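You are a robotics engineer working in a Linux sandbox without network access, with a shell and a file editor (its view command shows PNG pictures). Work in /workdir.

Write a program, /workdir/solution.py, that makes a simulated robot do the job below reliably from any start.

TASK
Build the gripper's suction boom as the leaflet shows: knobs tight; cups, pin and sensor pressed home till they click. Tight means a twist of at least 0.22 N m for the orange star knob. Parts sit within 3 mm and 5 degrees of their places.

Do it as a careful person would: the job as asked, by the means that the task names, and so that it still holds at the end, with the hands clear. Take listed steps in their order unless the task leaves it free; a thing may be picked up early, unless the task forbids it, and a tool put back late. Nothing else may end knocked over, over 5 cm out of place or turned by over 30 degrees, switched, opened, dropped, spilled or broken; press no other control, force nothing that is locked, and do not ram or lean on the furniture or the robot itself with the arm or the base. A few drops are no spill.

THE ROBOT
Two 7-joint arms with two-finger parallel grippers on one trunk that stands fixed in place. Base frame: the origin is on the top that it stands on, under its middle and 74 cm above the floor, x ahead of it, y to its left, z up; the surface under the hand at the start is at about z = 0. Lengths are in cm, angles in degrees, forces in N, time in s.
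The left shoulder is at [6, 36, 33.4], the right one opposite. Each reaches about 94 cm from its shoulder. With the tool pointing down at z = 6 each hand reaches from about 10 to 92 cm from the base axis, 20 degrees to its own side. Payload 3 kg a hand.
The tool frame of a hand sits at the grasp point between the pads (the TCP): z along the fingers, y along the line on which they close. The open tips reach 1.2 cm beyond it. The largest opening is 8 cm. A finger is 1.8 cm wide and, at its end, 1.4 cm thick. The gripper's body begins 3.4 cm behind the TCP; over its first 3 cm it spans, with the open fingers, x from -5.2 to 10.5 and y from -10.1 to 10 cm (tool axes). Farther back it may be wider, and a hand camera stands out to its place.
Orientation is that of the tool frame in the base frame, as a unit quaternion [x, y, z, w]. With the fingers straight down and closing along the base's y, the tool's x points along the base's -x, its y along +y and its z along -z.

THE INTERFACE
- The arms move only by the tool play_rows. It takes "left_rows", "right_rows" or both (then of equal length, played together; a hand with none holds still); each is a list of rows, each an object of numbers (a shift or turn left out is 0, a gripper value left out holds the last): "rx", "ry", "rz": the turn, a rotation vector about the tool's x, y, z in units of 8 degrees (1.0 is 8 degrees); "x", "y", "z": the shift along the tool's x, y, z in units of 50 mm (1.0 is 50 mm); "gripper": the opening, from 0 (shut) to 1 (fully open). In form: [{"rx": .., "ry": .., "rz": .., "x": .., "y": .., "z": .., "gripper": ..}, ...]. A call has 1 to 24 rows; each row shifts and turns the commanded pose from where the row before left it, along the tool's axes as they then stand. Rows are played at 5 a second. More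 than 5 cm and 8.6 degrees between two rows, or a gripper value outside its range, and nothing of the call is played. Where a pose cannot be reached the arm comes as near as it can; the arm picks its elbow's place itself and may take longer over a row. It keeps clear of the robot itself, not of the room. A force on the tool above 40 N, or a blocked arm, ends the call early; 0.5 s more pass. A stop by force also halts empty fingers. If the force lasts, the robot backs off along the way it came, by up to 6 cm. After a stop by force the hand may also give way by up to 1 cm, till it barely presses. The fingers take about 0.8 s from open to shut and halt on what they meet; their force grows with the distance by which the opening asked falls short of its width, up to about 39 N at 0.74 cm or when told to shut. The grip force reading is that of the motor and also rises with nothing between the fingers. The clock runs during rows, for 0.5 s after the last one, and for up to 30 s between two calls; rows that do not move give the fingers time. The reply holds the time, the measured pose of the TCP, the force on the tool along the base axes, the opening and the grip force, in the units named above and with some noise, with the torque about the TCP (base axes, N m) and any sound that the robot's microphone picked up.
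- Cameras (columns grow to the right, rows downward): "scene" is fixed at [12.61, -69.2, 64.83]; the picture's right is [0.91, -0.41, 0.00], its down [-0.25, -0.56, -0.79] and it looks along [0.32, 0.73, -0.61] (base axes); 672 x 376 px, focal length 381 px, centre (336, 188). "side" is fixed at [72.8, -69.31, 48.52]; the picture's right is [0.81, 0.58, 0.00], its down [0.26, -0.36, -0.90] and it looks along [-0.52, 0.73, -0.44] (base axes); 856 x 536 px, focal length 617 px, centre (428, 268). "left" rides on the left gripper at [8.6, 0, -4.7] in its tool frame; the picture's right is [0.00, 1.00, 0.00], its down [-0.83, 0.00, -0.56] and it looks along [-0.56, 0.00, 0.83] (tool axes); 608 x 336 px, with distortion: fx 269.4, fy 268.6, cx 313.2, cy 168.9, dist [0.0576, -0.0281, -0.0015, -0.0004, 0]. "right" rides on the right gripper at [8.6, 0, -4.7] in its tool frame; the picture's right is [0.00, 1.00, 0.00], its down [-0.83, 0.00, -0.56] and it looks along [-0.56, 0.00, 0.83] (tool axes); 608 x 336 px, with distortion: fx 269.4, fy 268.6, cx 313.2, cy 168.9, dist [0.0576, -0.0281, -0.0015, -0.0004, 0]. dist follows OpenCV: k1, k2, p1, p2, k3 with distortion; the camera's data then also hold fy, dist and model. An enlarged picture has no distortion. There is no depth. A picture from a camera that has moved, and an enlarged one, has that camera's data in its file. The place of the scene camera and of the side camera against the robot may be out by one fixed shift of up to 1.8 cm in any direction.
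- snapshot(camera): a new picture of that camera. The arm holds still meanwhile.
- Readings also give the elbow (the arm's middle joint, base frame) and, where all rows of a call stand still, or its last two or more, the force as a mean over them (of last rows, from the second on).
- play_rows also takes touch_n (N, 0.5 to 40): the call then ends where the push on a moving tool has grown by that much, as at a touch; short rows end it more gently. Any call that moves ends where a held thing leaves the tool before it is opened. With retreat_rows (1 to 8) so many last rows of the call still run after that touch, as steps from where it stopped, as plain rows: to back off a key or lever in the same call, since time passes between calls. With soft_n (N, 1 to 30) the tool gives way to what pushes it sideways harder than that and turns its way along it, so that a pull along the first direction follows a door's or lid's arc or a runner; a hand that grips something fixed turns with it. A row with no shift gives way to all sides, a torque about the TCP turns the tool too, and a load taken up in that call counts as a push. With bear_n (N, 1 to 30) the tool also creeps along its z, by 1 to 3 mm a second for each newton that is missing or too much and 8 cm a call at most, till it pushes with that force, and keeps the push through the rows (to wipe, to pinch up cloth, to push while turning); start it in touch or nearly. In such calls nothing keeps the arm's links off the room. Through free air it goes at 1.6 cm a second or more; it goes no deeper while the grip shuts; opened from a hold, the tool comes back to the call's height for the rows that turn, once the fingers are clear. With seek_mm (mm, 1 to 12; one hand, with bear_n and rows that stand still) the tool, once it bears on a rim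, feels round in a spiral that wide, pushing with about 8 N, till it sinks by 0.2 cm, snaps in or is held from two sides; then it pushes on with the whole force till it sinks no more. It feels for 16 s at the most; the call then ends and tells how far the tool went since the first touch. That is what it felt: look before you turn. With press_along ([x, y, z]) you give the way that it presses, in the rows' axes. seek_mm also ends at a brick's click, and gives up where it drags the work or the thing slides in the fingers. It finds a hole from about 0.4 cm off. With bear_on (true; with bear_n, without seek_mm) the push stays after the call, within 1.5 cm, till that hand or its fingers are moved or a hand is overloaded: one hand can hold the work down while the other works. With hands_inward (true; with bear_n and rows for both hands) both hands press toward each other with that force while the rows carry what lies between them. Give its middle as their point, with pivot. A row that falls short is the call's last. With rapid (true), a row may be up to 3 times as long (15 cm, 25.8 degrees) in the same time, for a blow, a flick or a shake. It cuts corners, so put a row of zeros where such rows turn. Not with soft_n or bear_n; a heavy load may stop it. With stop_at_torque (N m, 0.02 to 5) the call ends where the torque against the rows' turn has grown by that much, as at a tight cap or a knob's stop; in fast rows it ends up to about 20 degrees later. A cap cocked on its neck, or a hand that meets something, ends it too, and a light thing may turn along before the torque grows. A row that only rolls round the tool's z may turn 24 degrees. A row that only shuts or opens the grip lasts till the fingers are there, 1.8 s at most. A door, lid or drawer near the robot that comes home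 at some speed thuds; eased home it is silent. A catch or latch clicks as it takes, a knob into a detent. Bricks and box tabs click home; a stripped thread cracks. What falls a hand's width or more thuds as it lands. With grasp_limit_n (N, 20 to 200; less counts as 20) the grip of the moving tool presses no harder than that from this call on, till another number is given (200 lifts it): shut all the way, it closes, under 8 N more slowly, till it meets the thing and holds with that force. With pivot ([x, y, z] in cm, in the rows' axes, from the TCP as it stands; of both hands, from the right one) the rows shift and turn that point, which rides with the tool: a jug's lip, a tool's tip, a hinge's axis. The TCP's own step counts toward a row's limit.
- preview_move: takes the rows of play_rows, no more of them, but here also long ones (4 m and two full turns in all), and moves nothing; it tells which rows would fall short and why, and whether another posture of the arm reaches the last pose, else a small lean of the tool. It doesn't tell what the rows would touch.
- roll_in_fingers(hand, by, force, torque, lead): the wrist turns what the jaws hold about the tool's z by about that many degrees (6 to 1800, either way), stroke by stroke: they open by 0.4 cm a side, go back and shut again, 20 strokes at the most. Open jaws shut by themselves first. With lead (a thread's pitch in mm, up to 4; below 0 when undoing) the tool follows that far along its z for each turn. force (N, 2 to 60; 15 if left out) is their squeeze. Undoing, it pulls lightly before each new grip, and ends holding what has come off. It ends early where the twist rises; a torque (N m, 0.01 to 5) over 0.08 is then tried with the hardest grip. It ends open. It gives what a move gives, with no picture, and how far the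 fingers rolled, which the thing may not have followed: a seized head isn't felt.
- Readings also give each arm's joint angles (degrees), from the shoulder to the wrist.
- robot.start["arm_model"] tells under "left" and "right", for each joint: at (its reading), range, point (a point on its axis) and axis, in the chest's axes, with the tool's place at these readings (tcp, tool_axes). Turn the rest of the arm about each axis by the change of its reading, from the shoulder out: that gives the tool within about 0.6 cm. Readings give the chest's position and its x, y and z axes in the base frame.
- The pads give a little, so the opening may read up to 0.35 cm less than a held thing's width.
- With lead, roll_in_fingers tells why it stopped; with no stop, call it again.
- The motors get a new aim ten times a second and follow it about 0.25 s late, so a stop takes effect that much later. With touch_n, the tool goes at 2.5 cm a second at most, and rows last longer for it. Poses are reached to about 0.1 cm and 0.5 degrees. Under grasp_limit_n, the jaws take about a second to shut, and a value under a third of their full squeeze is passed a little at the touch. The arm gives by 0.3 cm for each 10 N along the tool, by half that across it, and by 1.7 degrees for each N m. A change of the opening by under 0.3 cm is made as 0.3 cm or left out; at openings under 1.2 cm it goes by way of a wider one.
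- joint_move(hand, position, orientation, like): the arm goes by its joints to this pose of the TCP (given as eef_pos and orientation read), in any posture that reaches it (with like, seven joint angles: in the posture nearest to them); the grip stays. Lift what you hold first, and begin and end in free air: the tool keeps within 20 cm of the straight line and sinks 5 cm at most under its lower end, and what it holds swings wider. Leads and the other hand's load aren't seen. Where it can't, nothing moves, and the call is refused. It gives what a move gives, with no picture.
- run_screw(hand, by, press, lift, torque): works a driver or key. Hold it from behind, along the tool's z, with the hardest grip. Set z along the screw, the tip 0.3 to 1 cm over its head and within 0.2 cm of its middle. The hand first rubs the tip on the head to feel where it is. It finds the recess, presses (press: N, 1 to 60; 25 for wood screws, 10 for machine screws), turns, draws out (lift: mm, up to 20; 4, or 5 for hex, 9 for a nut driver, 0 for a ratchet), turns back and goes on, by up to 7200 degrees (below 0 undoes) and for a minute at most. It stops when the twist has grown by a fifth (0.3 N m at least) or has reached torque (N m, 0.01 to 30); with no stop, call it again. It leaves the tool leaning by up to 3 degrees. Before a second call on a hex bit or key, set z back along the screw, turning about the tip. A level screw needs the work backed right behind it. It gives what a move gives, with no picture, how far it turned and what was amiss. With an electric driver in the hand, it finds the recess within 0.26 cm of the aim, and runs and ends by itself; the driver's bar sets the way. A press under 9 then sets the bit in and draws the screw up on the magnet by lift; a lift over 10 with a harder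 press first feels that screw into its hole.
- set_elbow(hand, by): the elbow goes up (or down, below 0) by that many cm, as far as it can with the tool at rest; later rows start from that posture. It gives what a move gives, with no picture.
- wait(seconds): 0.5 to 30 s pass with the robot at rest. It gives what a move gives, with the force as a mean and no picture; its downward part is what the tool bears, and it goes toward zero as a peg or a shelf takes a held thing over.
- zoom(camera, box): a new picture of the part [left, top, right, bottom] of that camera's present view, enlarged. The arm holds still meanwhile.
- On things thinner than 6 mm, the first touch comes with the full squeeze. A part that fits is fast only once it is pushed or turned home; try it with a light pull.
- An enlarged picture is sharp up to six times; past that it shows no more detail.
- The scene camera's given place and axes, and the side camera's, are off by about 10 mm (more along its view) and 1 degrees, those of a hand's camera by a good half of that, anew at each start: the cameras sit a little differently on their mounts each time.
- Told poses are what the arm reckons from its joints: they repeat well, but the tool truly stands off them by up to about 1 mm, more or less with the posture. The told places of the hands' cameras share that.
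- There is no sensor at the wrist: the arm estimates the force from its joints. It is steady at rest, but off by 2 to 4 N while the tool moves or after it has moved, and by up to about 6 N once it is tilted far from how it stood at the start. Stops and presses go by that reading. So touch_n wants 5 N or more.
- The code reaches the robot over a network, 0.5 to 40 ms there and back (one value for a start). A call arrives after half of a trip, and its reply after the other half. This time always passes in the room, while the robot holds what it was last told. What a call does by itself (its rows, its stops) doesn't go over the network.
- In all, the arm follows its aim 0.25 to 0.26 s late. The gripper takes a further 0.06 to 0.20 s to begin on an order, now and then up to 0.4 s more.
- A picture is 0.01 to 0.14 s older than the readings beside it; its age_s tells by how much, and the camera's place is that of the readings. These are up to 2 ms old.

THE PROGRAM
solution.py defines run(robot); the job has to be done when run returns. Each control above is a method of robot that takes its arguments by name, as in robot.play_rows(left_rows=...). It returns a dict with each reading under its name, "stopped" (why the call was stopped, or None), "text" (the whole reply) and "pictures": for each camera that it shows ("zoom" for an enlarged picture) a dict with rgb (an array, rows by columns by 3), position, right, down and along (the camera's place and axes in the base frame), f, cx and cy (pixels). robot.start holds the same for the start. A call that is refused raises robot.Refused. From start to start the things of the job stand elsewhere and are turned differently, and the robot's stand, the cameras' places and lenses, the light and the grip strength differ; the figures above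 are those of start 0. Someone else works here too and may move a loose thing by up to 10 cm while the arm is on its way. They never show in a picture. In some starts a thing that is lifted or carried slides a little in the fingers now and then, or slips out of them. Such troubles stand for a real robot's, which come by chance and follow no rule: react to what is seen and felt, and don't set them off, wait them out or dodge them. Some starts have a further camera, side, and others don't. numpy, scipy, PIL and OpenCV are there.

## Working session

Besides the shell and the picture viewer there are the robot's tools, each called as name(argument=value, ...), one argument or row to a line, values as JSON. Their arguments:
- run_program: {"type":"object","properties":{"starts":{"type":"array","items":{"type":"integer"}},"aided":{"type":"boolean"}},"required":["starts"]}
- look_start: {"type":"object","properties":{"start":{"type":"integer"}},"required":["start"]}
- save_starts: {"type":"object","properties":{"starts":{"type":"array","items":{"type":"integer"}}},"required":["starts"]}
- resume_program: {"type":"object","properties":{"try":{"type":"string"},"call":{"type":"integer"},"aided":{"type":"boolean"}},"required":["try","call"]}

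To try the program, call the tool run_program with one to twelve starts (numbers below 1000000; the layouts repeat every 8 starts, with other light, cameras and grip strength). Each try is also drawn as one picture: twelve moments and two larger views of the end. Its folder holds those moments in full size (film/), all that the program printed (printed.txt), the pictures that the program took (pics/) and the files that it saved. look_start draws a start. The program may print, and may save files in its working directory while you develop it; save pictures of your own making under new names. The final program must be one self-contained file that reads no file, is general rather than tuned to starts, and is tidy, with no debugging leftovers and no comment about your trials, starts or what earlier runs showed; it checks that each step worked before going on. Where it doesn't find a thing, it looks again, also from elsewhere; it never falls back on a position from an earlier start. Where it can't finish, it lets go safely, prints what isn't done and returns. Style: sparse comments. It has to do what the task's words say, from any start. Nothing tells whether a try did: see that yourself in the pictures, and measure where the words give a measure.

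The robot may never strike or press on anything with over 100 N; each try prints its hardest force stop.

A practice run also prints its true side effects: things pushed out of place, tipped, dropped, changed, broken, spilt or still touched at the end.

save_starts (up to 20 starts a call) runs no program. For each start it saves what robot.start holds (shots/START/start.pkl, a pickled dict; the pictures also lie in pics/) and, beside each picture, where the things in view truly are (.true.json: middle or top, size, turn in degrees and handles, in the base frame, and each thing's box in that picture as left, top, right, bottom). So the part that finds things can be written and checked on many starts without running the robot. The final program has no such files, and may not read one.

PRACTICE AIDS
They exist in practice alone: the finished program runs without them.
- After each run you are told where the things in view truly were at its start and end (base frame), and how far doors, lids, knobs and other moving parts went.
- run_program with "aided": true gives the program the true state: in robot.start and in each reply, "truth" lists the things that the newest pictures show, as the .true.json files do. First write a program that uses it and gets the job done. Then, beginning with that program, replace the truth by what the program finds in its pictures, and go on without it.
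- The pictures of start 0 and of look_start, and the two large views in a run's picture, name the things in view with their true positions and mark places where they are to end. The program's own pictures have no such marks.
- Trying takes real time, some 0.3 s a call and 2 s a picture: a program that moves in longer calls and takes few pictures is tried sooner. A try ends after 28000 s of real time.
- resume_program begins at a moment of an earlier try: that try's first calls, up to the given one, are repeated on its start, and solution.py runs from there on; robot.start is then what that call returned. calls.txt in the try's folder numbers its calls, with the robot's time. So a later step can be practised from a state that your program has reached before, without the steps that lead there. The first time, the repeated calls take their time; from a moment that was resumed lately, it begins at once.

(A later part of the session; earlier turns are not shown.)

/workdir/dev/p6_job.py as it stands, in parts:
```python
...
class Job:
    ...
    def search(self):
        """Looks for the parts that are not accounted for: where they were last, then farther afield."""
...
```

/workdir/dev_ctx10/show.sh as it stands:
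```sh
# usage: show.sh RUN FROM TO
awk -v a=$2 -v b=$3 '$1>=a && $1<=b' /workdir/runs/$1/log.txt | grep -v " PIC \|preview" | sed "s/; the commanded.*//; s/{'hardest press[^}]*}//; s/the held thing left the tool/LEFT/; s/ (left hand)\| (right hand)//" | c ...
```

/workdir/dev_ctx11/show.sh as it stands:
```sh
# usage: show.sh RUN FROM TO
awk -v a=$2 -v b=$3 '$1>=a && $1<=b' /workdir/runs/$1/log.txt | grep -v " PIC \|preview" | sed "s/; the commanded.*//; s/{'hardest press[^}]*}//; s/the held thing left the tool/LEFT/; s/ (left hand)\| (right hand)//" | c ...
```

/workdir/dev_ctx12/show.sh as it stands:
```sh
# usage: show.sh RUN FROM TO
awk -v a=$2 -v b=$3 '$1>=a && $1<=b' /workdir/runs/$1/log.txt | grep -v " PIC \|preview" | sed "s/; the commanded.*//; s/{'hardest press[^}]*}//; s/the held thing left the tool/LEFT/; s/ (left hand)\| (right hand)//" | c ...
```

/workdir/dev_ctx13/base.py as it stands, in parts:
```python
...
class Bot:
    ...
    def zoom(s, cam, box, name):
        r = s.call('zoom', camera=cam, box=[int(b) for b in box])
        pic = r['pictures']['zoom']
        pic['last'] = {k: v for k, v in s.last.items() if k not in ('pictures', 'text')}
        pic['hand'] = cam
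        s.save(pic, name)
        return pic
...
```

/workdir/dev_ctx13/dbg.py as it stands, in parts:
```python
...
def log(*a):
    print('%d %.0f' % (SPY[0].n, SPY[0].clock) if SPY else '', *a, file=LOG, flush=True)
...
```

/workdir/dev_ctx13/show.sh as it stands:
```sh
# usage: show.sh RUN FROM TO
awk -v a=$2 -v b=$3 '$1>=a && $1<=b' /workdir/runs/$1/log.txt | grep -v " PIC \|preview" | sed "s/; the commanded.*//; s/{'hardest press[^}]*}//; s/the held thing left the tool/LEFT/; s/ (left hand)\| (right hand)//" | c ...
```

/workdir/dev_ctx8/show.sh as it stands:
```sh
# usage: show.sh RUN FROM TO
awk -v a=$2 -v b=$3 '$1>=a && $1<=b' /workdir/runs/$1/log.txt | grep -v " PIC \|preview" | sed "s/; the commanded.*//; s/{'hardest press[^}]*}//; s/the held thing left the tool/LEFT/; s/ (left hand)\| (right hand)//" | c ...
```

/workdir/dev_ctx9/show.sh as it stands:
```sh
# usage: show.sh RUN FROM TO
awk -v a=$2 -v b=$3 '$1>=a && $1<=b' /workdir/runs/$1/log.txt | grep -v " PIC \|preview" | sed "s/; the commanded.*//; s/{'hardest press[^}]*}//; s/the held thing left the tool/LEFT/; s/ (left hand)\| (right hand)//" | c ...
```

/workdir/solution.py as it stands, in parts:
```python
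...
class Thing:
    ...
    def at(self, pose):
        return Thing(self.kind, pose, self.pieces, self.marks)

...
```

```bash
cd /workdir && sh dev/show.sh 047_start71 935 992 175 | grep -v "truth err\|^$"; 
```

```text
936 1396 EXAMINE knob [ 42.19  22.75   0.   -22.22   0.  ] -> [ 42.17  22.69   0.   -22.39   0.  ] [ 0.66  1.   10.95]
937 1396 PLAN knob right mount 3.28 [  0.     2.3    2.97 180.     0.     0.    60.     1.4 ] mount 0 lean 0 0 [0. 0. 1.] [  30.01  -13.49    8.2  -119.9     0.  ]
939 1400    r 14  [42.16, 22.74, 8.27] yaw 158 lean 0 F [-3.0, 0.0, -1.0] Tz -0.06 op 4.1 0.1 E [ 27 -16  50] sw -22 q3 26  
940 1400 LAST [ 0.05 -0.02] [ 0.65  1.   16.95]
941 1401    r 1  [42.18, 22.63, 8.29] yaw 158 lean 0 F [-2.7, 0.2, -0.6] Tz -0.05 op 4.1 0.1 E [ 26 -16  50] sw -22 q3 26  
942 1404    r 12 {'touch_n': 8} [42.21, 22.71, 2.26] yaw 158 lean 0 F [-1.6, -1.5, 2.5] Tz -0.02 op 4.1 0.0 E [ 27 -15  46] sw -23 q3 24  
943 1405    r 2  [42.21, 22.7, 2.26] yaw 158 lean 0 F [-1.7, -1.7, 3.0] Tz 0.0 op 4.1 0.0 E [ 27 -15  46] sw -23 q3 24  
944 1406    r 3 {'grasp_limit_n': 200} [42.21, 22.71, 2.26] yaw 158 lean 0 F [-1.7, -1.7, 3.1] Tz 0.0 op 2.99 32.3 E [ 27 -15  46] sw -23 q3 24  
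945 1406 NOTE knob [ 0.08 -0.01  0.  ] [ 0.41  0.96 15.  ]
946 1408    r 5  [42.22, 22.67, 3.78] yaw 158 lean 0 F [-4.4, 0.1, 0.7] Tz -0.07 op 2.99 31.8 E [ 27 -15  47] sw -23 q3 24  
947 1409    r 4  [42.16, 22.67, 8.26] yaw 158 lean 0 F [-3.1, 1.2, -0.6] Tz -0.14 op 2.99 31.9 E [ 27 -16  50] sw -22 q3 26  
949 1414    r 20  [30.15, -13.45, 13.38] yaw 61 lean 0 F [-2.5, 0.7, -1.4] Tz -0.13 op 2.99 31.9 E [  5 -33  66] sw 5 q3 23  
950 1415    r 3  [30.1, -13.38, 13.4] yaw 61 lean 0 F [-2.3, 0.3, -2.1] Tz -0.05 op 2.99 32.3 E [  5 -33  66] sw 5 q3 23  
951 1415 HOLD knob [ 0.55  0.63 58.95] [-0.01 -0.    0.01] [ 0.03 -0.96 -0.  ] [ 0.55  0.63 58.35]
952 1417    r 4 {'touch_n': 10} [30.05, -13.43, 11.92] yaw 61 lean 0 F [-3.5, -0.6, -1.3] Tz 0.01 op 2.99 31.8 E [  7 -32  66] sw 4 q3 24  
953 1419    r 15 {'touch_n': 6.0} [30.04, -13.45, 11.25] yaw 61 lean 0 F [-4.7, -0.9, 0.0] Tz -0.03 op 2.99 31.5 E [  8 -32  66] sw 4 q3 24 stopped in row 8: TOUCH 
953 1419 HEIGHT knob 0 0.79
954 1421    r 7  [30.07, -13.49, 11.26] yaw 36 lean 0 F [-4.5, -0.4, -0.1] Tz -0.13 op 2.99 32.4 E [  7 -32  66] sw 4 q3 27  
955 1423    r 6  [30.11, -13.47, 11.74] yaw 36 lean 0 F [-2.4, -0.6, -0.3] Tz -0.25 op 2.99 31.8 E [  7 -32  66] sw 4 q3 27  
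955 1423 PULL 0.48
956 1424    r 3  [30.11, -13.47, 11.29] yaw 36 lean 0 F [-6.3, -1.0, 2.1] Tz -0.09 op 2.99 31.8 E [  8 -31  66] sw 4 q3 27  
957 1425    r 3  [30.09, -13.48, 11.86] yaw 36 lean 0 F [-3.9, -1.9, 1.0] Tz -0.17 op 2.99 31.7 E [  7 -32  66] sw 5 q3 27  
958 1426    r 5  [30.1, -13.36, 13.49] yaw 60 lean 0 F [-4.3, 1.1, -0.8] Tz -0.1 op 2.99 32.3 E [  5 -33  66] sw 5 q3 22  
959 1426 HOLD knob [ 0.3   0.7  59.85] [ 0.06 -0.01 -0.02] [0.77 5.41 0.  ] [ 0.51  0.69 58.95]
959 1426 SLID
960 1429    r 4 {'touch_n': 10} [30.09, -13.45, 11.86] yaw 61 lean 6 F [-1.8, 0.7, 1.6] Tz -0.09 op 2.99 32.2 E [  7 -32  66] sw 4 q3 20  
961 1432    r 15 {'touch_n': 6.0} [30.0, -13.5, 10.51] yaw 60 lean 5 F [-4.7, -0.3, 3.4] Tz -0.15 op 3.1 31.7 E [  9 -31  66] sw 3 q3 21  
961 1432 HEIGHT knob 1 0.04
962 1434    r 5  [30.04, -13.43, 11.79] yaw 61 lean 6 F [-4.9, -1.4, 1.3] Tz -0.1 op 3.1 31.8 E [  7 -32  66] sw 4 q3 20  
963 1435    r 4  [30.02, -13.45, 13.43] yaw 61 lean 5 F [-3.6, 1.7, 0.5] Tz -0.33 op 3.1 32.2 E [  5 -33  66] sw 5 q3 20  
964 1435 HOLD knob [ 0.04  0.96 59.25] [-0.65  0.01  0.42] [-0.08 22.19  0.  ] [ 0.3   0.98 54.15]
964 1435 SLID
965 1438    r 4 {'touch_n': 10} [30.41, -12.84, 11.69] yaw 60 lean 27 F [-4.2, 0.8, -0.9] Tz -0.32 op 3.1 32.5 E [ 10 -31  65] sw 3 q3 -2  
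966 1440    r 15 {'touch_n': 6.0} [30.46, -12.75, 11.09] yaw 60 lean 28 F [-4.8, -0.9, -1.6] Tz -0.11 op 3.1 31.6 E [ 11 -30  65] sw 3 q3 -2 stopped in row 10: TOUCH 
966 1440 HEIGHT knob 2 0.76
967 1444    r 7  [30.7, -13.0, 11.11] yaw 36 lean 27 F [-3.1, 0.3, -1.5] Tz -0.13 op 3.1 31.9 E [ -2 -22  62] sw 28 q3 97  
968 1446    r 6  [30.71, -13.01, 11.6] yaw 36 lean 27 F [-2.8, 0.8, -2.0] Tz -0.18 op 3.1 32.0 E [ -2 -22  62] sw 27 q3 95  
968 1446 PULL 0.49
969 1447    r 3  [30.72, -12.99, 11.13] yaw 36 lean 27 F [-2.8, 0.8, -2.1] Tz -0.2 op 3.1 31.9 E [ -2 -22  62] sw 29 q3 97  
970 1448    r 3  [30.72, -13.0, 11.68] yaw 36 lean 27 F [-4.6, 0.3, -2.9] Tz -0.29 op 3.1 31.4 E [ -2 -22  62] sw 27 q3 94  
971 1450    r 5  [30.38, -12.77, 13.37] yaw 60 lean 28 F [-5.0, 0.7, -1.3] Tz -0.43 op 3.1 32.0 E [ -3 -26  63] sw 24 q3 72  
972 1450 HOLD knob [ 0.08  0.97 59.1 ] [-0.85 -0.04  0.43] [  2.19 -14.87   0.  ] [ 0.28  0.76 57.45]
972 1450 SLID
973 1452    r 5 {'touch_n': 10} [30.76, -12.14, 11.1] yaw 61 lean 13 F [-4.0, -0.3, -0.2] Tz -0.21 op 3.1 32.1 E [  4 -26  64] sw 15 q3 86  
974 1454    r 15 {'touch_n': 6.0} [30.75, -12.17, 10.57] yaw 61 lean 13 F [-3.2, 0.5, -1.9] Tz -0.15 op 3.1 32.4 E [  6 -26  65] sw 13 q3 93 stopped in row 8: TOUCH 
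974 1454 HEIGHT knob 3 0.88
975 1456    r 7  [31.24, -12.57, 10.53] yaw 37 lean 13 F [-3.7, -0.4, -0.5] Tz -0.08 op 3.1 31.6 E [  0 -22  62] sw 25 q3 98  
976 1458    r 6  [31.2, -12.58, 11.02] yaw 37 lean 13 F [-4.2, -0.3, -1.2] Tz -0.1 op 3.1 32.2 E [ -1 -23  62] sw 26 q3 94  
976 1458 PULL 0.49
977 1459    r 3  [31.19, -12.59, 10.64] yaw 37 lean 13 F [-3.5, -0.9, -1.2] Tz -0.03 op 3.1 32.3 E [  0 -23  62] sw 25 q3 97  
978 1460    r 2  [31.18, -12.59, 11.14] yaw 37 lean 13 F [-3.3, -0.5, -2.4] Tz -0.12 op 3.1 31.5 E [ -1 -23  63] sw 26 q3 93  
979 1462    r 6  [30.72, -12.16, 12.62] yaw 61 lean 13 F [-3.0, 1.6, -2.5] Tz -0.06 op 3.1 32.0 E [ -1 -26  64] sw 22 q3 77  
980 1462 HOLD knob [ 0.31  0.89 52.65] [ 0.16 -0.03 -0.15] [ 1.72  3.2  -0.  ] [ 0.35  0.87 54.45]
981 1464    r 4 {'touch_n': 10} [30.67, -12.23, 11.1] yaw 60 lean 13 F [-2.5, 1.6, -1.2] Tz -0.09 op 3.1 32.5 E [  4 -26  65] sw 15 q3 85  
982 1466    r 15 {'touch_n': 6.0} [30.7, -12.18, 10.59] yaw 60 lean 13 F [-3.1, 1.9, -1.5] Tz -0.16 op 3.1 32.0 E [  7 -27  65] sw 11 q3 91 stopped in row 8: TOUCH 
982 1466 HEIGHT knob 4 0.9
983 1468    r 7  [31.07, -12.69, 10.45] yaw 36 lean 13 F [-3.0, 0.3, -11.9] Tz -0.19 op 2.99 31.8 E [  2 -23  63] sw 22 q3 98  
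984 1470    r 6  [31.07, -12.69, 10.67] yaw 37 lean 13 F [3.0, -1.0, -35.5] Tz -0.2 op 2.99 31.8 E [  1 -23  63] sw 22 q3 96  
984 1470 PULL 0.22
985 1471    r 3  [31.09, -12.69, 10.69] yaw 37 lean 13 F [-10.7, -3.9, 6.5] Tz -0.24 op 2.99 31.7 E [  1 -23  63] sw 22 q3 96  
986 1472    r 2  [31.12, -12.67, 10.76] yaw 37 lean 13 F [-5.9, -3.5, -13.8] Tz -0.25 op 2.99 32.3 E [  1 -24  63] sw 22 q3 96  
987 1472    r 6  [31.1, -12.63, 10.81] yaw 38 lean 13 F [-11.7, -4.5, 9.4] Tz -0.15 op 2.95 31.7 E [  2 -24  64] sw 20 q3 96 stopped in row 2: the force on the tool passed its
988 1473    r 2 {'touch_n': 12} [31.11, -12.63, 10.81] yaw 38 lean 13 F [-0.1, 1.7, -15.9] Tz -0.2 op 2.95 32.1 E [  2 -24  64] sw 20 q3 95 stopped in row 1: TOUCH 
988 1473 TROUBLE the right hand was stopped: stopped in row 2: the force on the tool passed its limit at 48 N (the readings are from after the stop)
989 1474    r 3  [31.14, -12.61, 10.8] yaw 38 lean 13 F [-4.3, -1.4, -3.4] Tz -0.16 op 2.95 31.7 E [  2 -24  63] sw 21 q3 96  
990 1475    r 8 {'touch_n': 15} [31.15, -12.61, 10.79] yaw 38 lean 13 F [7.4, 3.6, -20.3] Tz -0.06 op 2.95 32.6 E [  2 -24  63] sw 21 q3 95 stopped in row 1: TOUCH 
990 1475 SWING 16 [-32. -17.  96. 165.  76.   9. -48.] [ 11.  -3.  22. 170. -49.  -0.  44.]
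```

```bash
cd /workdir && cat dev/dbg.py | head -90; grep -n "'knob'" dev/p1_geom.py | head; sh dev/show.sh 047_start71 928 965 175 | grep -A1 "EXAMINE arm\|HOLD\|SLID"
```

```text
# ---- dev only
import pickle, time, traceback
np.set_printoptions(precision=2, suppress=True, linewidth=200)
LOG = open('log.txt', 'w')
class Spy:
    def __init__(s, robot):
        s.r = robot; s.start = robot.start; s.Refused = robot.Refused; s.n = 0; s.clock = 0; s.truth = None; s.said = {}
    def __getattr__(s, name):
        def f(**k):
            try:
                r = getattr(s.r, name)(**k)
            except s.r.Refused as e:
                s.n += 1
                log('REFUSED', name, e); raise
            s.n += 1
            s.clock = r.get('clock', s.clock)
            if 'truth' in r and name in ('zoom', 'snapshot'):
                T = r['truth']; s.truth = T['things'] if isinstance(T, dict) else T
            if name == 'preview_move':
                if 'fall short' in r['text']: log('  preview', ' '.join(r['text'].split())[:170])
            elif 'left_eef_pos' in r:
                h = 'left' if 'left_rows' in k or k.get('hand') == 'left' else 'right'
                extra = {a: v for a, v in r.items() if not a.startswith(('left_', 'right_', 'chest', 'left joints', 'right joints', 'stopped', 'stops so', 'head pan')) and a not in ('text', 'truth', 'pictures', 'clock')}
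                extra = {a: v for a, v in extra.items() if s.said.get(a) != v or a == 'heard'}; s.said.update(extra)
                R = Rotation.from_quat(r[h + '_orientation']).as_matrix()
                log('  ', h[0], len(k.get(h + '_rows', [])), {a: v for a, v in k.items() if 'rows' not in a and name != 'joint_move'} or ('JM' if name == 'joint_move' else ''), r[h + '_eef_pos'], 'yaw %.0f lean %.0f' % (np.degrees(np.arctan2(-R[0, 1], R[1, 1])), np.degrees(np.arccos(min(1, -R[2, 2])))), 'F', r[h + '_wrist_force'], 'Tz', r[h + '_torque'][2], 'op', r[h + '_opening'], r[h + '_grip_force'], 'E', np.round(r[h + '_elbow']).astype(int), 'sw %.0f q3 %.0f' % (swivel(h, r), r[h + '_joint angles'][2]),
                    (r['stopped'] or '').replace('the force on the tool changed by as much as was asked', 'TOUCH').split('; the comm')[0][:200], extra or '')
            return r
        return f
SPY = []
def swivel(h, r):
    S = np.array([6, 36 if h == 'left' else -36, 33.4]); u = np.array(r[h + '_eef_pos']) - 20.7 * Rotation.from_quat(r[h + '_orientation']).as_matrix()[:, 2] - S
    u /= np.linalg.norm(u); side = np.cross((0, 0, 1), u); side /= np.linalg.norm(side); e = r[h + '_elbow'] - S
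    return np.degrees(np.arctan2(e @ side, e @ np.cross(u, side)))
def log(*a):
    print('%d %.0f' % (SPY[0].n, SPY[0].clock) if SPY else '', *a, file=LOG, flush=True)
def dump(x):
    def plain(v):
        if isinstance(v, Thing): return ('T', v.kind, v.pose, [tuple(q) for q in v.pieces])
        return [plain(w) for w in v] if isinstance(v, (list, tuple)) else v
    name = 'd%04d.pkl' % SPY[0].n
    pickle.dump(plain(x), open(name, 'wb')); return name
def xyy(T):
    return np.r_[T[:3, 3], np.degrees(np.arctan2(T[1, 0], T[0, 0])), np.degrees(np.arccos(np.clip(T[2, 2], -1, 1)))]
_picture = Hand.picture
def picture(self, *a, **k):
    p = _picture(self, *a, **k)
    ok, png = cv2.imencode('.png', p.rgb[:, :, ::-1])
    p.name = 'p%04d' % SPY[0].n
    p.truth = SPY[0].truth
    pickle.dump(dict(png=png, f=p.f, cx=p.centre[0], cy=p.centre[1], side=self.side, tool=p.tool, opening=self.opening, mount=self.mount, told=self.told_mount, truth=SPY[0].truth, load=None if self.load is None else (self.load.kind, self.load.pose)), open(p.name + '.pkl', 'wb'))
    log('PIC', p.name, self.side, 'f %.0f' % p.f)
    return p
Hand.picture = picture
KN = {'black cup arm': 'arm', 'yellow stem spring': 'spring', 'red locator block': 'block', 'blue bellows cup': 'cup', 'tall locating pin': 'pin', 'orange-tipped sensor': 'sensor', 'orange star knob': 'knob'}
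MID = {'arm': (2.3, 0, 3.65), 'block': (0, 0, 1.5), 'knob': (0, 0, 1.2), 'spring': (0, 0, 1.65), 'cup': (0, 0, 2.05), 'pin': (0, 0, 5.05), 'sensor': (0, 0, 4.05)}
def check_truth(thing, picture):
    T = [t for t in getattr(picture, 'truth', None) or [] if KN.get(t['name']) == thing.kind]
    if T:
        m = carried(thing.pose, MID[thing.kind])
        t = min(T, key=lambda t: np.linalg.norm(m - t['centre']))
        sy = SYMMETRY.get(thing.kind)
        log('    truth err', m - t['centre'], 'yaw %.1f' % ((xyy(thing.pose)[3] - t['yaw'] - 90 - 30 * (sy == 60) + sy / 2) % sy - sy / 2) if sy else '', 'tilt', t['tilt'], 'vs %.1f' % xyy(thing.pose)[4])
_run = run
def run(robot):
    robot = Spy(robot); SPY.append(robot)
    t0 = time.process_time()
    _run(robot)
    log('END', time.process_time() - t0)
131:    'knob': (rod(0.89, 0.89, 0.06, 1.18, 'orange'), rod(1.56, 1.56, 1.18, 2.35, 'orange', lobes=0.14), hole(0.4, 0.06)),
238:         'knob': ((0, 0, 0), (58, 0, 1), (90, 0, 2), (180, 0, 3)), 'spring': ((0, 0, 0), (0, 90, 1)),
931 1388 EXAMINE arm [ 29.99 -13.5    5.2   -0.     0.  ] -> [ 30.01 -13.49   5.2    0.1    0.  ] [ 0.43  1.   57.72]
931 1388     truth err [ 0.01  0.02 -0.05] yaw 0.1 tilt 0 vs 0.0
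--
951 1415 HOLD knob [ 0.55  0.63 58.95] [-0.01 -0.    0.01] [ 0.03 -0.96 -0.  ] [ 0.55  0.63 58.35]
951 1415     truth err [-0.06 -0.06  0.04] yaw -0.8 tilt 0 vs 0.2
--
959 1426 HOLD knob [ 0.3   0.7  59.85] [ 0.06 -0.01 -0.02] [0.77 5.41 0.  ] [ 0.51  0.69 58.95]
959 1426     truth err [-0.06 -0.03  0.03] yaw -0.2 tilt 7 vs 0.2
959 1426 SLID
959 1426     truth err [-0.09 -0.07  0.03] yaw -0.2 tilt 7 vs 5.5
--
964 1435 HOLD knob [ 0.04  0.96 59.25] [-0.65  0.01  0.42] [-0.08 22.19  0.  ] [ 0.3   0.98 54.15]
964 1435     truth err [ 0.4   0.72 -0.44] yaw 11.2 tilt 27 vs 0.1
964 1435 SLID
964 1435     truth err [-0.13 -0.19  0.07] yaw 11.2 tilt 27 vs 22.1
```

```bash
cd /workdir && cat > dev/k0.py <<'E'
import numpy as np
from scipy.spatial.transform import Rotation
class K:
    def __init__(s, robot, side='right'):
        s.robot, s.side, s.r = robot, side, robot.start
        s.R = Rotation.from_quat(s.r[side + '_orientation']).as_matrix(); s.at = np.array(s.r[side + '_eef_pos'], float)
    def pos(s): return np.array(s.r[s.side + '_eef_pos'])
    def rows(s, rows, **k):
        s.r = s.robot.play_rows(**{s.side + '_rows': rows}, **k)
        if s.r['stopped']: s.at = s.pos()
    def way(s, p, n):
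        d = s.R.T @ (np.array(p) - s.at) / 5 / n; s.at = np.array(p, float)
        return [dict(zip('xyz', d.tolist()))] * n
    def to(s, p, n, rest=0, **k): s.rows(s.way(p, n) + [{}] * rest, **k)
    def turn(s, deg, n=4):
        s.rows([{'rz': deg / 8 / n}] * n + [{}]); s.R = s.R @ Rotation.from_euler('z', deg, degrees=True).as_matrix()
    def truth(s):
        T = s.robot.zoom(camera=s.side, box=[250, 200, 370, 266])['truth']; T = T['things'] if isinstance(T, dict) else T
        T = [t for t in T if 'knob' in t['name']]
        t = min(T, key=lambda t: np.linalg.norm(t['centre'] - s.pos()))
        return t['centre'], t['tilt']
    def say(s, tag, truth=True):
        print(tag, s.pos(), s.r[s.side + '_wrist_force'], s.r[s.side + '_opening'], s.truth() if truth else '', (s.r['stopped'] or '')[:150])
E
cat dev/k0.py - > solution.py <<'E'
def run(robot):
    k = K(robot); c = np.array([30.0, -13.5]); k.say('start')
    k.to([*c, 11.8], 3, 1); k.say('over')
    for d in [(0, 0), (0.08, 0), (-0.08, 0), (0, 0.08), (0, -0.08), (0.16, 0), (-0.16, 0), (0, 0.16), (0, -0.16), (0.24, 0), (-0.24, 0), (0, 0.24), (0, -0.24)]:
        k.to([*k.at[:2], 11.6], 2); k.to([*(c + d), 11.6], 1, 1)
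        k.to([*(c + d), 11.0], 8, 2); k.say(str(d))
E
```

```text
(no output)
```

resume_program(
  try="047_start71",
  call=950,
  aided=true,
)

```text
start 71: the program ran to its end; ended at 1472 s after 55 calls; force stops 1, the hardest at 40 N; side effects: sb knob is still touched; picture: runs/048_start71/film.png
truly, at the start (base frame, cm): black cup arm middle [21.7, 30.0, 3.7], turned -91.0 degrees; yellow stem spring middle [38.8, 27.3, 1.7], turned -87.0 degrees; black cup arm middle [25.1, 39.1, 3.7], turned -93.0 degrees; yellow stem spring middle [49.7, 36.0, 1.7], turned -117.0 degrees; black cup arm middle [31.6, 46.8, 3.7], turned -64.0 degrees; yellow stem spring middle [47.1, 30.5, 1.7], turned -76.0 degrees; red locator block middle [28.5, -27.2, 1.5], turned -68.0 degrees; blue bellows cup middle [43.0, -19.0, 2.9], turned -90.0 degrees; blue bellows cup middle [43.0, -27.0, 2.9], turned -90.0 degrees; blue bellows cup middle [43.0, -35.0, 2.9], turned -90.0 degrees; tall locating pin middle [26.0, -37.0, 5.6], turned -90.0 degrees; orange-tipped sensor middle [32.0, -37.0, 4.6], turned -90.0 degrees; orange star knob middle [42.2, 22.7, 1.2], turned -82.0 degrees; orange star knob middle [33.6, 14.2, 1.2], turned -71.0 degrees; orange star knob middle [36.4, 7.8, 1.2], turned -97.0 degrees; orange star knob middle [36.8, -7.4, 1.2], turned -116.0 degrees
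truly, at the end (base frame, cm): black cup arm middle [32.3, -13.5, 8.9], turned -90.0 degrees; yellow stem spring middle [38.8, 27.3, 1.7], turned -87.0 degrees; black cup arm middle [27.7, -2.5, 8.9], turned 90.0 degrees; yellow stem spring middle [49.7, 36.0, 1.7], turned -117.0 degrees; black cup arm middle [32.3, 19.5, 8.9], turned -90.0 degrees; yellow stem spring middle [47.1, 30.5, 1.7], turned -76.0 degrees; red locator block middle [30.0, 8.5, 6.7], turned -90.0 degrees; blue bellows cup middle [43.0, -19.0, 2.9], turned -90.0 degrees; blue bellows cup middle [43.0, -27.0, 2.9], turned -90.0 degrees; blue bellows cup middle [43.0, -35.0, 2.9], turned -90.0 degrees; tall locating pin middle [26.0, -37.0, 5.6], turned -90.0 degrees; orange-tipped sensor middle [32.0, -37.0, 4.6], turned -90.0 degrees; orange star knob middle [30.0, -13.5, 10.1], turned -180.0 degrees; orange star knob middle [30.0, -2.5, 9.4], turned 85.0 degrees; orange star knob middle [30.0, 19.5, 9.4], turned -34.0 degrees; orange star knob middle [30.0, 8.5, 9.4], turned -33.0 degrees
start [ 30.13 -13.38  13.4 ] [-2.3, 0.3, -2.1] 2.99 ([30.1, -13.4, 12.3], 0) 
over [ 29.93 -13.49  11.89] [-2.1, 0.0, -1.4] 2.99 ([30.0, -13.5, 10.8], 0) 
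(0, 0) [ 29.98 -13.51  11.15] [-3.5, -0.3, 3.0] 2.99 ([30.0, -13.5, 10.1], 0) 
(0.08, 0) [ 29.99 -13.51  11.27] [-4.5, -0.5, 4.2] 2.95 ([30.0, -13.5, 10.1], 0) 
(-0.08, 0) [ 30.   -13.5   11.44] [1.5, 0.0, 6.0] 2.95 ([30.0, -13.5, 10.0], 0) 
(0, 0.08) [ 30.   -13.42  11.47] [-2.8, -0.3, 4.1] 2.95 ([30.0, -13.4, 10.1], 3) 
(0, -0.08) [ 30.   -13.49  11.54] [-7.8, 2.4, 8.7] 2.95 ([30.0, -13.5, 10.1], 2) 
(0.16, 0) [ 30.07 -13.48  11.63] [-7.3, 0.2, 3.4] 2.95 ([30.0, -13.5, 10.1], 1) 
(-0.16, 0) [ 29.97 -13.46  11.65] [-4.6, -1.4, -1.4] 2.95 ([30.0, -13.5, 10.1], 3) stopped in row 9 (right hand): the force on the tool passed its limit at 40 N (the readings are from after the stop); the commanded pose is now the me
(0, 0.16) [ 29.99 -13.45  11.6 ] [-10.3, -10.9, 15.9] 2.95 ([30.0, -13.4, 10.1], 2) 
(0, -0.16) [ 30.   -13.51  11.57] [-7.9, -2.4, 13.6] 2.95 ([30.0, -13.5, 10.1], 1) 
(0.24, 0) [ 30.02 -13.5   11.56] [-15.5, -4.3, 14.5] 2.95 ([30.0, -13.5, 10.1], 1) 
(-0.24, 0) [ 29.91 -13.49  11.68] [-3.9, -4.0, 14.8] 2.95 ([30.0, -13.4, 10.1], 2) 
(0, 0.24) [ 29.95 -13.47  11.68] [-6.0, -11.9, 16.4] 2.95 ([30.0, -13.4, 10.1], 2) 
(0, -0.24) [ 30.   -13.57  11.63] [-8.6, 1.3, 14.1] 2.95 ([30.0, -13.5, 10.1], 1)
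```

```bash
cd /workdir && cat > dev/t41.py <<'E'
import re,glob,sys,numpy as np
out={}
def axes(yaw):
    a=np.radians(yaw); return np.array([[-np.cos(a),-np.sin(a)],[-np.sin(a),np.cos(a)]])
for d in sorted(glob.glob('runs/0[34]*_start*')):
    try: L=[l for l in open(d+'/log.txt').read().split('\n') if ' PIC ' not in l]
    except Exception: continue
    seat=note=None; yaw=lean=0
    for i,l in enumerate(L):
        m=re.search(r'\] yaw (\S+) lean (\d+)',l)
        if m: yaw=float(m.group(1)); lean=int(m.group(2)); side=l.split()[2]
        m=re.search(r'NOTE (\w+) \[([^\]]*)\]',l)
        if m: note=(m.group(1),axes(yaw)@np.array(m.group(2).split(),float)[:2],lean)
        m=re.search(r'truth err \[([^\]]*)\] (?:yaw \S+)? ?tilt (\S+) vs (\S+)',l)
        if m:
            e=np.array(m.group(1).split(),float)
            if 'EXAMINE arm' in L[i-1] or 'EXAMINE block' in L[i-1]: seat=e
            if 'HOLD ' in L[i-1] and note and seat is not None and 'HEIGHT' in ' '.join(L[i:i+5]) and float(m.group(2))<2:
                out.setdefault(note[0],[]).append((*note[1],*(axes(yaw)@(e-seat)[:2]),note[2],side=='l',int(d.split('start')[1])+1000*int(d[5:8]),e[2]))
                note=None
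for k,v in out.items():
    if k in('arm','block'): continue
    v=np.array(v); v=v[np.abs(v[:,2:4]).max(1)<0.4]
    print(k,len(v))
    for a in (0,1):
        s,c=np.polyfit(v[:,a],v[:,2+a],1)
        print('  ','xy'[a],'note mean %.3f sd %.3f | err mean %.3f sd %.3f | slope %.2f icpt %.3f resid %.3f'%(v[:,a].mean(),v[:,a].std(),v[:,2+a].mean(),v[:,2+a].std(),s,c,(v[:,2+a]-s*v[:,a]-c).std()), 'corr z %.2f'%np.corrcoef(v[:,2+a],v[:,7])[0,1])
E
python dev/t41.py; for r in runs/0[34]*_start*; do grep -v " PIC " $r/log.txt 2>/dev/null | grep -B6 " SLID" | grep "HOLD\|HEIGHT\|NOTE" | sed "s|^|${r#runs/} |" ; done | grep HOLD | sed 's/\[ *0\.[0-9]* *[01]\.[0-9]* *[0-9.]* *\]//g' | cut -c1-120 | tail -40
```

```text
knob 211
   x note mean 0.011 sd 0.039 | err mean -0.002 sd 0.072 | slope 0.86 icpt -0.011 resid 0.064 corr z 0.15
   y note mean 0.005 sd 0.034 | err mean -0.004 sd 0.049 | slope 0.10 icpt -0.004 resid 0.049 corr z -0.03
cup 132
   x note mean -0.074 sd 0.043 | err mean -0.094 sd 0.064 | slope 0.91 icpt -0.027 resid 0.051 corr z -0.01
   y note mean 0.002 sd 0.040 | err mean 0.015 sd 0.058 | slope 0.20 icpt 0.014 resid 0.057 corr z 0.02
sensor 56
   x note mean -0.017 sd 0.039 | err mean -0.012 sd 0.062 | slope 0.92 icpt 0.004 resid 0.051 corr z 0.03
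   y note mean -0.010 sd 0.048 | err mean 0.009 sd 0.059 | slope 0.54 icpt 0.014 resid 0.053 corr z -0.30
pin 49
   x note mean -0.015 sd 0.037 | err mean -0.048 sd 0.064 | slope 0.78 icpt -0.037 resid 0.057 corr z -0.15
   y note mean 0.000 sd 0.032 | err mean 0.018 sd 0.050 | slope -0.25 icpt 0.018 resid 0.049 corr z -0.19
spring 8
   x note mean -0.091 sd 0.084 | err mean -0.082 sd 0.108 | slope 0.65 icpt -0.023 resid 0.093 corr z 0.45
   y note mean 0.017 sd 0.029 | err mean -0.017 sd 0.059 | slope 0.40 icpt -0.023 resid 0.058 corr z -0.72
035_start1 3189 4408 HOLD sensor [-0.04  0.    0.04] [-0.07  2.81 -0.  ] 
035_start5 488 914 HOLD block [ 0.01 -0.03 -0.01] [ 0.   -0.33 -0.  ] 
035_start5 488 914 HOLD block [-0.05  0.01 -0.04] [ 0.15 -5.45  0.  ] 
039_start43 130 174 HOLD arm  [-0.07 -0.01 -1.73] [ 0.04  0.12 -0.5 ] 
039_start43 1222 2178 HOLD cup  [-0.05 -0.08 -0.24] [1.95 1.92 0.  ] 
039_start49 224 208 HOLD knob  [ 0.25  0.01 -1.77] [0.04 2.75 0.  ] 
040_start48 377 470 HOLD block  [-0.03 -0.01 -0.07] [-0.42 -3.93  0.  ] 
040_start55 205 228 HOLD knob  [-0.14  0.    0.41]  
041_start59 1151 1837 HOLD sensor  [ 0.06 -0.01 -2.98] [-0.12 -0.16  0.  ] 
041_start59 1308 2044 HOLD sensor  [ 0.18 -0.   -0.83]  
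041_start60 148 224 HOLD knob  [ 1.1   0.05 -3.66] [  1.92 -23.64  -0.  ] 
041_start60 1195 1975 HOLD cup  [-0.08 -0.1  -1.36] [ 2.06 -2.02  0.  ] 
041_start61 285 419 HOLD arm  [ 0.52  0.   -0.95] [-0.27  0.32 -0.48] 
041_start61 313 469 HOLD arm  [-0.43 -0.02  0.06] [0.02 3.71 0.64] 
041_start61 543 823 HOLD knob  [-0.06 -0.   -0.94] [-0.14 -0.58 -0.  ] 
041_start61 1274 2081 HOLD cup  [-0.05 -0.   -0.98] [ 0.93 -3.    0.  ] 
041_start62 104 150 HOLD knob  [-0.56 -0.03 -0.35] [ -0.1  -26.45   0.  ] 
041_start63 209 224 HOLD knob   [-2.37 17.66  0.  ] 
041_start63 686 1061 HOLD knob  [-0.01 -0.   -0.4 ] [-0.11 -0.06  0.  ] 
041_start63 1444 2280 HOLD sensor  [-0.33 -0.   -2.22] [ 0.17 -1.36  0.  ] 
041_start63 1458 2303 HOLD sensor  [ 0.26 -0.   -0.54] [-0.33  3.17  0.  ] 
043_start70 232 288 HOLD arm  [ 0.48  0.   -3.01] [ 0.01  0.18 -0.13] 
043_start70 2001 3142 HOLD spring  [-0.05 -0.   -1.38] [ 0.18  0.42 -0.  ] 
043_start71 579 758 HOLD block  [-0.12 -0.01  0.02] [ 0.77 -3.43  0.  ] 
043_start71 639 852 HOLD knob  [-0.03  0.03 -0.04] [-5.   10.82 -0.  ] 
043_start72 537 732 HOLD arm  [ 0.15 -0.   -3.31]  
043_start72 708 969 HOLD knob  [ 0.03  0.   -0.59] [-0.34 -0.21  0.  ] 
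043_start75 394 466 HOLD block  [ 1.84 -0.   -1.3 ] [-0.19  9.94  0.  ] 
043_start76 981 1501 HOLD knob  [-0.15  0.    0.03] [ -0.32 -10.18   0.  ] 
043_start76 1007 1540 HOLD knob  [ 0.21 -0.02 -0.1 ] [ 1.21 -5.51 -0.  ] 
043_start78 747 907 HOLD arm  [-0.28 -0.04 -2.17] [-0.6  -8.48  0.79] 
043_start78 761 933 HOLD arm  [ 0.24  0.03 -0.33] [ 0.14 -2.21  0.17] 
043_start78 2179 2634 HOLD cup  [ 0.05 -0.01 -0.48] [ 0.28 -3.09 -0.  ] 
047_start71 204 214 HOLD knob  [-0.42  0.01  0.46] [ -0.96 -13.96   0.  ] 
047_start71 959 1426 HOLD knob  [ 0.06 -0.01 -0.02] [0.77 5.41 0.  ] 
047_start71 964 1435 HOLD knob  [-0.65  0.01  0.42] [-0.08 22.19  0.  ] 
047_start71 972 1450 HOLD knob  [-0.85 -0.04  0.43] [  2.19 -14.87   0.  ] 
047_start81 319 181 HOLD knob  [-0.42 -0.01  0.11] [  0.06 -18.84  -0.  ] 
047_start81 1112 1347 HOLD knob  [-0.06 -0.    0.01] [-0.19 -4.78 -0.  ] 
047_start81 1230 1583 HOLD knob  [ 0.   -0.02 -0.45] [ 0.06 -0.32 -0.  ] 
```

```bash
cd /workdir && grep -n "def marked" -A22 dev/p2_vision.py; grep -n "^def fit" -A62 dev/p2_vision.py; grep -n "^class Thing" -A32 dev/p1_geom.py; for k in arm block knob spring cup sensor pin; do echo $k $(cat runs/04[0-7]_start*/log.txt | grep -c "HEIGHT $k 0") $(cat runs/04[0-7]_start*/log.txt | grep -c "HEIGHT $k 1")  $(cat runs/04[0-7]_start*/log.txt | grep -c "HEIGHT $k 2") $(cat runs/04[0-7]_start*/log.txt | grep -c "HEIGHT $k 4"); done 2>/dev/null
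```

```text
115:def marked(thing, picture):
116-    """The thing with the edges that the picture shows on it in place of those of its shape."""
117-    points = np.vstack([thing.points(0.06), edges_of(thing, picture.camera[:3, 3], 0.03)[0]])
118-    points = points[np.random.default_rng(0).permutation(len(points))[:30000]]
119-    gx, gy = (sample(slope, picture.project(points)[None])[0] for slope in picture.slopes(1))
120-    xx, xy, yy = (gx * gx).sum(1), (gx * gy).sum(1), (gy * gy).sum(1)
121-    strong = np.flatnonzero(np.hypot(xx - yy, 2 * xy) > 0.5)
122-    strong = strong[picture.shows(points[strong], [thing])][:400]
123-    angles = np.arctan2(2 * xy, xx - yy)[strong] / 2
124-    along = np.c_[-np.sin(angles), np.cos(angles)] @ picture.camera[:3, :2].T
125-    return Thing(thing.kind, thing.pose, marks=(carried(inverse(thing.pose), points[strong]), along @ thing.pose[:3, :3]))
126-
127-
128-@lru_cache(None)
129-def paint(pieces, spacing):
130-    """For each colour, points just under the surface of the pieces that have it."""
131-    result = {}
132-    for piece in pieces:
133-        if piece.colour and piece.z1 > piece.z0:
134-            inset = min(0.15, (piece.z1 - piece.z0) / 3)
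135-            core = piece._replace(z0=piece.z0 + inset, z1=piece.z1 - inset, **{
136-                name: getattr(piece, name) - inset for name in ('hu', 'hv', 'r0', 'r1') if getattr(piece, name)})
137-            points = skin(core, spacing)
192:def fit(things, pictures, others, spread, pivot=None, rounds=10, tries=250):
193-    """Finds the rigid motion of the things, within spread about the pivot, that matches the pictures best."""
194-    pivot = frame(*things[0].middle()) if pivot is None else pivot
195-    spread = np.array(spread, float)
196-    free = np.flatnonzero(spread)
197-    lever = spread * np.repeat([1, math.radians(extent(things) / 3)], 3)
198-    rng = np.random.default_rng(0)
199-
200-    def motions(draws):
201-        deltas = np.zeros((len(draws), 6))
202-        deltas[:, free] = draws * spread[free]
203-        result = np.tile(np.eye(4), (len(draws), 1, 1))
204-        result[:, :3, :3] = Rotation.from_rotvec(deltas[:, 3:], degrees=True).as_matrix()
205-        result[:, :3, 3] = deltas[:, :3]
206-        return pivot @ result @ inverse(pivot)
207-
208-    mean, cover = np.zeros(len(free)), np.eye(len(free))
209-    for step in range(rounds):
210-        if step in (0, rounds // 2):
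211-            start = motions(mean[None])[0]
212-            moved = [thing.at(start @ thing.pose) for thing in things]
213-            templates = [Template(picture, moved, others) for picture in pictures]
214-            templates = [t for t in templates if len(t.edges) > 8]
215-            if not templates:
216-                return Fit(start, 0.0, 0.0, 0.0)
217-            weights = np.array([t.length for t in templates]) / sum(t.length for t in templates)
218-        draws = rng.multivariate_normal(mean, cover, tries * (2 if step == 0 else 1))
219-        draws[0] = mean
220-        trial = motions(draws) @ inverse(start)
221-        wander = (np.sqrt(np.diag(cover)) * lever[free]).max() * min(1.0, 2.5 - 2.5 * (step + 1) / rounds)
222-        score = -0.004 * (draws ** 2).sum(1)
223-        for template, weight in zip(templates, weights):
224-            blur = min((1, 2, 4, 8), key=lambda b: abs(b - 0.35 * wander * template.scale))
225-            edge, colour = template.match(trial, blur)
226-            score += weight * (edge + (0.6 if step < rounds // 2 else 0.2) * colour)
227-        best = draws[np.argsort(-score)[:tries // 10]]
228-        cover = 0.25 * cover + 0.9 * np.cov(best.T).reshape(cover.shape) + 0.3 * np.outer(*[best.mean(0) - mean] * 2)
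229-        mean = best.mean(0)
230-    motion = motions(mean[None])
231-    edge, colour = weights @ np.array([t.match(motion @ inverse(start), 1) for t in templates])[..., 0]
232-    return Fit(motion[0], float(edge), float(colour), sum(t.length for t in templates))
233-
234-
235-GRID = 0.4
236-XS, YS = np.arange(4, 80, GRID), np.arange(-66, 74, GRID)
237-
238-
239-def ground_map(pictures, images, known, heights):
240-    """The mean of the pictures' images over each place of the table at these heights, leaving out the known things."""
241-    cells = np.stack(np.meshgrid(XS, YS, heights, indexing='ij'), -1).reshape(len(XS), -1, 3)
242-    total, count = np.zeros((2, *cells.shape[:2]), np.float32)
243-    for picture, image in zip(pictures, images):
244-        pixels = picture.project(cells)
245-        valid = sample(1 - picture.silhouette([*picture.fingers, *known], 1).astype(np.float32), pixels)
246-        valid *= ((pixels > 0) & (pixels < picture.size - 1)).all(2)
247-        total += valid * sample(image, pixels)
248-        count += valid
249-    total, count = (sums.reshape(len(XS), len(YS), -1).sum(2) for sums in (total, count))
250-    return total / np.maximum(count, len(heights) / 2)
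251-
252-
253-def peaks_of(scores, least):
254-    peaks = np.argwhere((scores >= cv2.dilate(scores, np.ones((7, 7)))) & (scores > least))
218:class Thing:
219-    def __init__(self, kind, pose, pieces=None, marks=None):
220-        self.kind, self.pose, self.marks = kind, pose, marks
221-        self.pieces = pieces or SHAPES[kind]
222-
223-    def at(self, pose):
224-        return Thing(self.kind, pose, self.pieces, self.marks)
225-
226-    def moved(self, motion):
227-        return self.at(motion @ self.pose)
228-
229-    def points(self, spacing=0.6):
230-        return carried(self.pose, surface(self.pieces, spacing))
231-
232-    def middle(self):
233-        return carried(self.pose, surface(self.pieces, 0.6).mean(0))
234-
235-
236-# How a part can come to lie: its turn about u and about v, and how many turns of the wrist would stand it up again.
237-RESTS = {'arm': ((0, 0, 0), (90, 0, 1), (-90, 0, 1)), 'block': ((0, 0, 0), (90, 0, 1), (-90, 0, 1), (180, 0, 2)),
238-         'knob': ((0, 0, 0), (58, 0, 1), (90, 0, 2), (180, 0, 3)), 'spring': ((0, 0, 0), (0, 90, 1)),
239-         'cup': ((0, 0, 0), (0, 66, 1), (0, 180, 2)), 'pin': ((0, 92.5, 1),), 'sensor': ((0, 92.1, 1),)}
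240-
241-
242-def grounded(thing):
243-    """The thing shifted so that it lies on the table with its middle over the origin."""
244-    return thing.at(shifted(thing.pose, *-thing.middle()[:2], -thing.points(0.3)[:, 2].min()))
245-
246-
247-@lru_cache(None)
248-def rests(kind):
249-    return [grounded(Thing(kind, twist((0, 0, 0, u, v, 0)), SHAPES.get('lying ' + kind))) for u, v, _ in RESTS[kind]]
250-
arm 119 11 4 4
block 39 11 5 5
knob 148 13 7 3
spring 106 5 3 3
cup 105 9 2 2
sensor 30 1 1 1
pin 32 1 0 0
```

```bash
cd /workdir && sed -e "s/if 'EXAMINE arm' in L\[i-1\] or 'EXAMINE block' in L\[i-1\]: seat=e/seat=np.zeros(3)/" -e "s/if k in('arm','block'): continue/if k not in('arm','block','spring'): continue/" -e "s/ and float(m.group(2))<2//; s/'HEIGHT' in ' '.join(L\[i:i+5\])/'HEIGHT' in ' '.join(L[i:i+5]) and float(m.group(3))<1.5/" dev/t41.py > tmp/t41b.py && python tmp/t41b.py; for r in runs/04[0137]_start*; do grep -h "HEIGHT block" $r/log.txt | awk '{printf "%s ", $6}'; echo -n "| "; done; echo; for r in runs/04[0137]_start*; do grep -h "HEIGHT arm\|HEIGHT cup" $r/log.txt | awk '$5>0 {printf "%s%s:%s->%s ", $4,$5,p,$6} {p=$6}'; done
```

```text
arm 200
   x note mean 0.012 sd 0.024 | err mean -0.012 sd 0.045 | slope 0.38 icpt -0.016 resid 0.044 corr z 0.03
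   y note mean -0.003 sd 0.024 | err mean -0.000 sd 0.047 | slope 0.36 icpt 0.001 resid 0.046 corr z 0.07
block 63
   x note mean -0.035 sd 0.167 | err mean -0.023 sd 0.054 | slope -0.02 icpt -0.024 resid 0.054 corr z 0.17
   y note mean 0.012 sd 0.042 | err mean 0.013 sd 0.048 | slope 0.50 icpt 0.007 resid 0.043 corr z -0.07
spring 8
   x note mean -0.091 sd 0.084 | err mean -0.080 sd 0.086 | slope 0.83 icpt -0.005 resid 0.050 corr z 0.79
   y note mean 0.017 sd 0.029 | err mean -0.001 sd 0.041 | slope 0.33 icpt -0.007 resid 0.040 corr z -0.25
-0.0 | -0.01 | 0.03 | -0.01 | -0.0 | 0.05 | -0.01 | 0.0 | 0.02 | -0.02 | 0.01 | 1.78 1.85 1.77 1.81 1.63 1.83 1.84 -0.03 | 1.77 1.8 1.54 1.89 0.01 | 0.02 | -0.01 | -0.01 | 0.0 | -0.01 | 1.72 0.92 1.72 1.79 -0.05 | 0.01 | -0.01 | 0.01 | 0.02 | 0.01 | 0.08 | 0.01 | 0.01 | -0.02 | 1.47 1.85 1.75 1.9 1.15 2.48 1.52 1.74 2.59 1.14 2.42 2.5 1.13 2.49 1.33 1.91 0.02 | -0.0 | 0.02 | 0.03 | 0.03 | 0.04 | 1.06 0.58 1.68 1.84 0.12 | 0.01 | 0.02 | -0.0 | 
cup1:2.15->1.5 cup2:1.5->1.48 cup3:1.48->1.49 cup4:1.49->1.47 cup5:1.47->1.49 cup6:1.49->1.47 cup7:1.47->1.46 cup8:1.46->0.88 cup9:0.88->0.96 cup10:0.96->0.87 cup11:0.87->0.81 cup12:0.81->0.88 cup13:0.88->0.86 cup14:0.86->0.86 cup15:0.86->0.86 arm1:1.65->1.56 arm2:1.56->1.57 arm3:1.57->1.54 arm4:1.54->1.53 arm5:1.53->1.54 arm6:1.54->1.53 arm7:1.53->1.53 arm8:1.53->1.63 arm9:1.63->-0.25 cup1:1.07->1.06 cup2:1.06->1.07 cup3:1.07->1.08 cup4:1.08->0.03 arm1:1.72->-0.03 arm1:3.18->3.16 arm2:3.16->3.18 arm3:3.18->3.16 arm4:3.16->-0.16 arm1:1.52->1.67 arm2:1.67->1.81 arm3:1.81->1.85 arm4:1.85->-0.0 cup1:0.91->0.83 arm1:2.6->2.65 arm2:2.65->2.65 arm3:2.65->2.57 arm4:2.57->1.26 arm5:1.26->1.62 arm6:1.62->1.77 arm7:1.77->1.5 arm8:1.5->1.48 arm9:1.48->1.84 arm10:1.84->1.53 arm11:1.53->1.62 arm12:1.62->1.85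 arm13:1.85->1.42 arm14:1.42->1.83 arm15:1.83->1.68 
```

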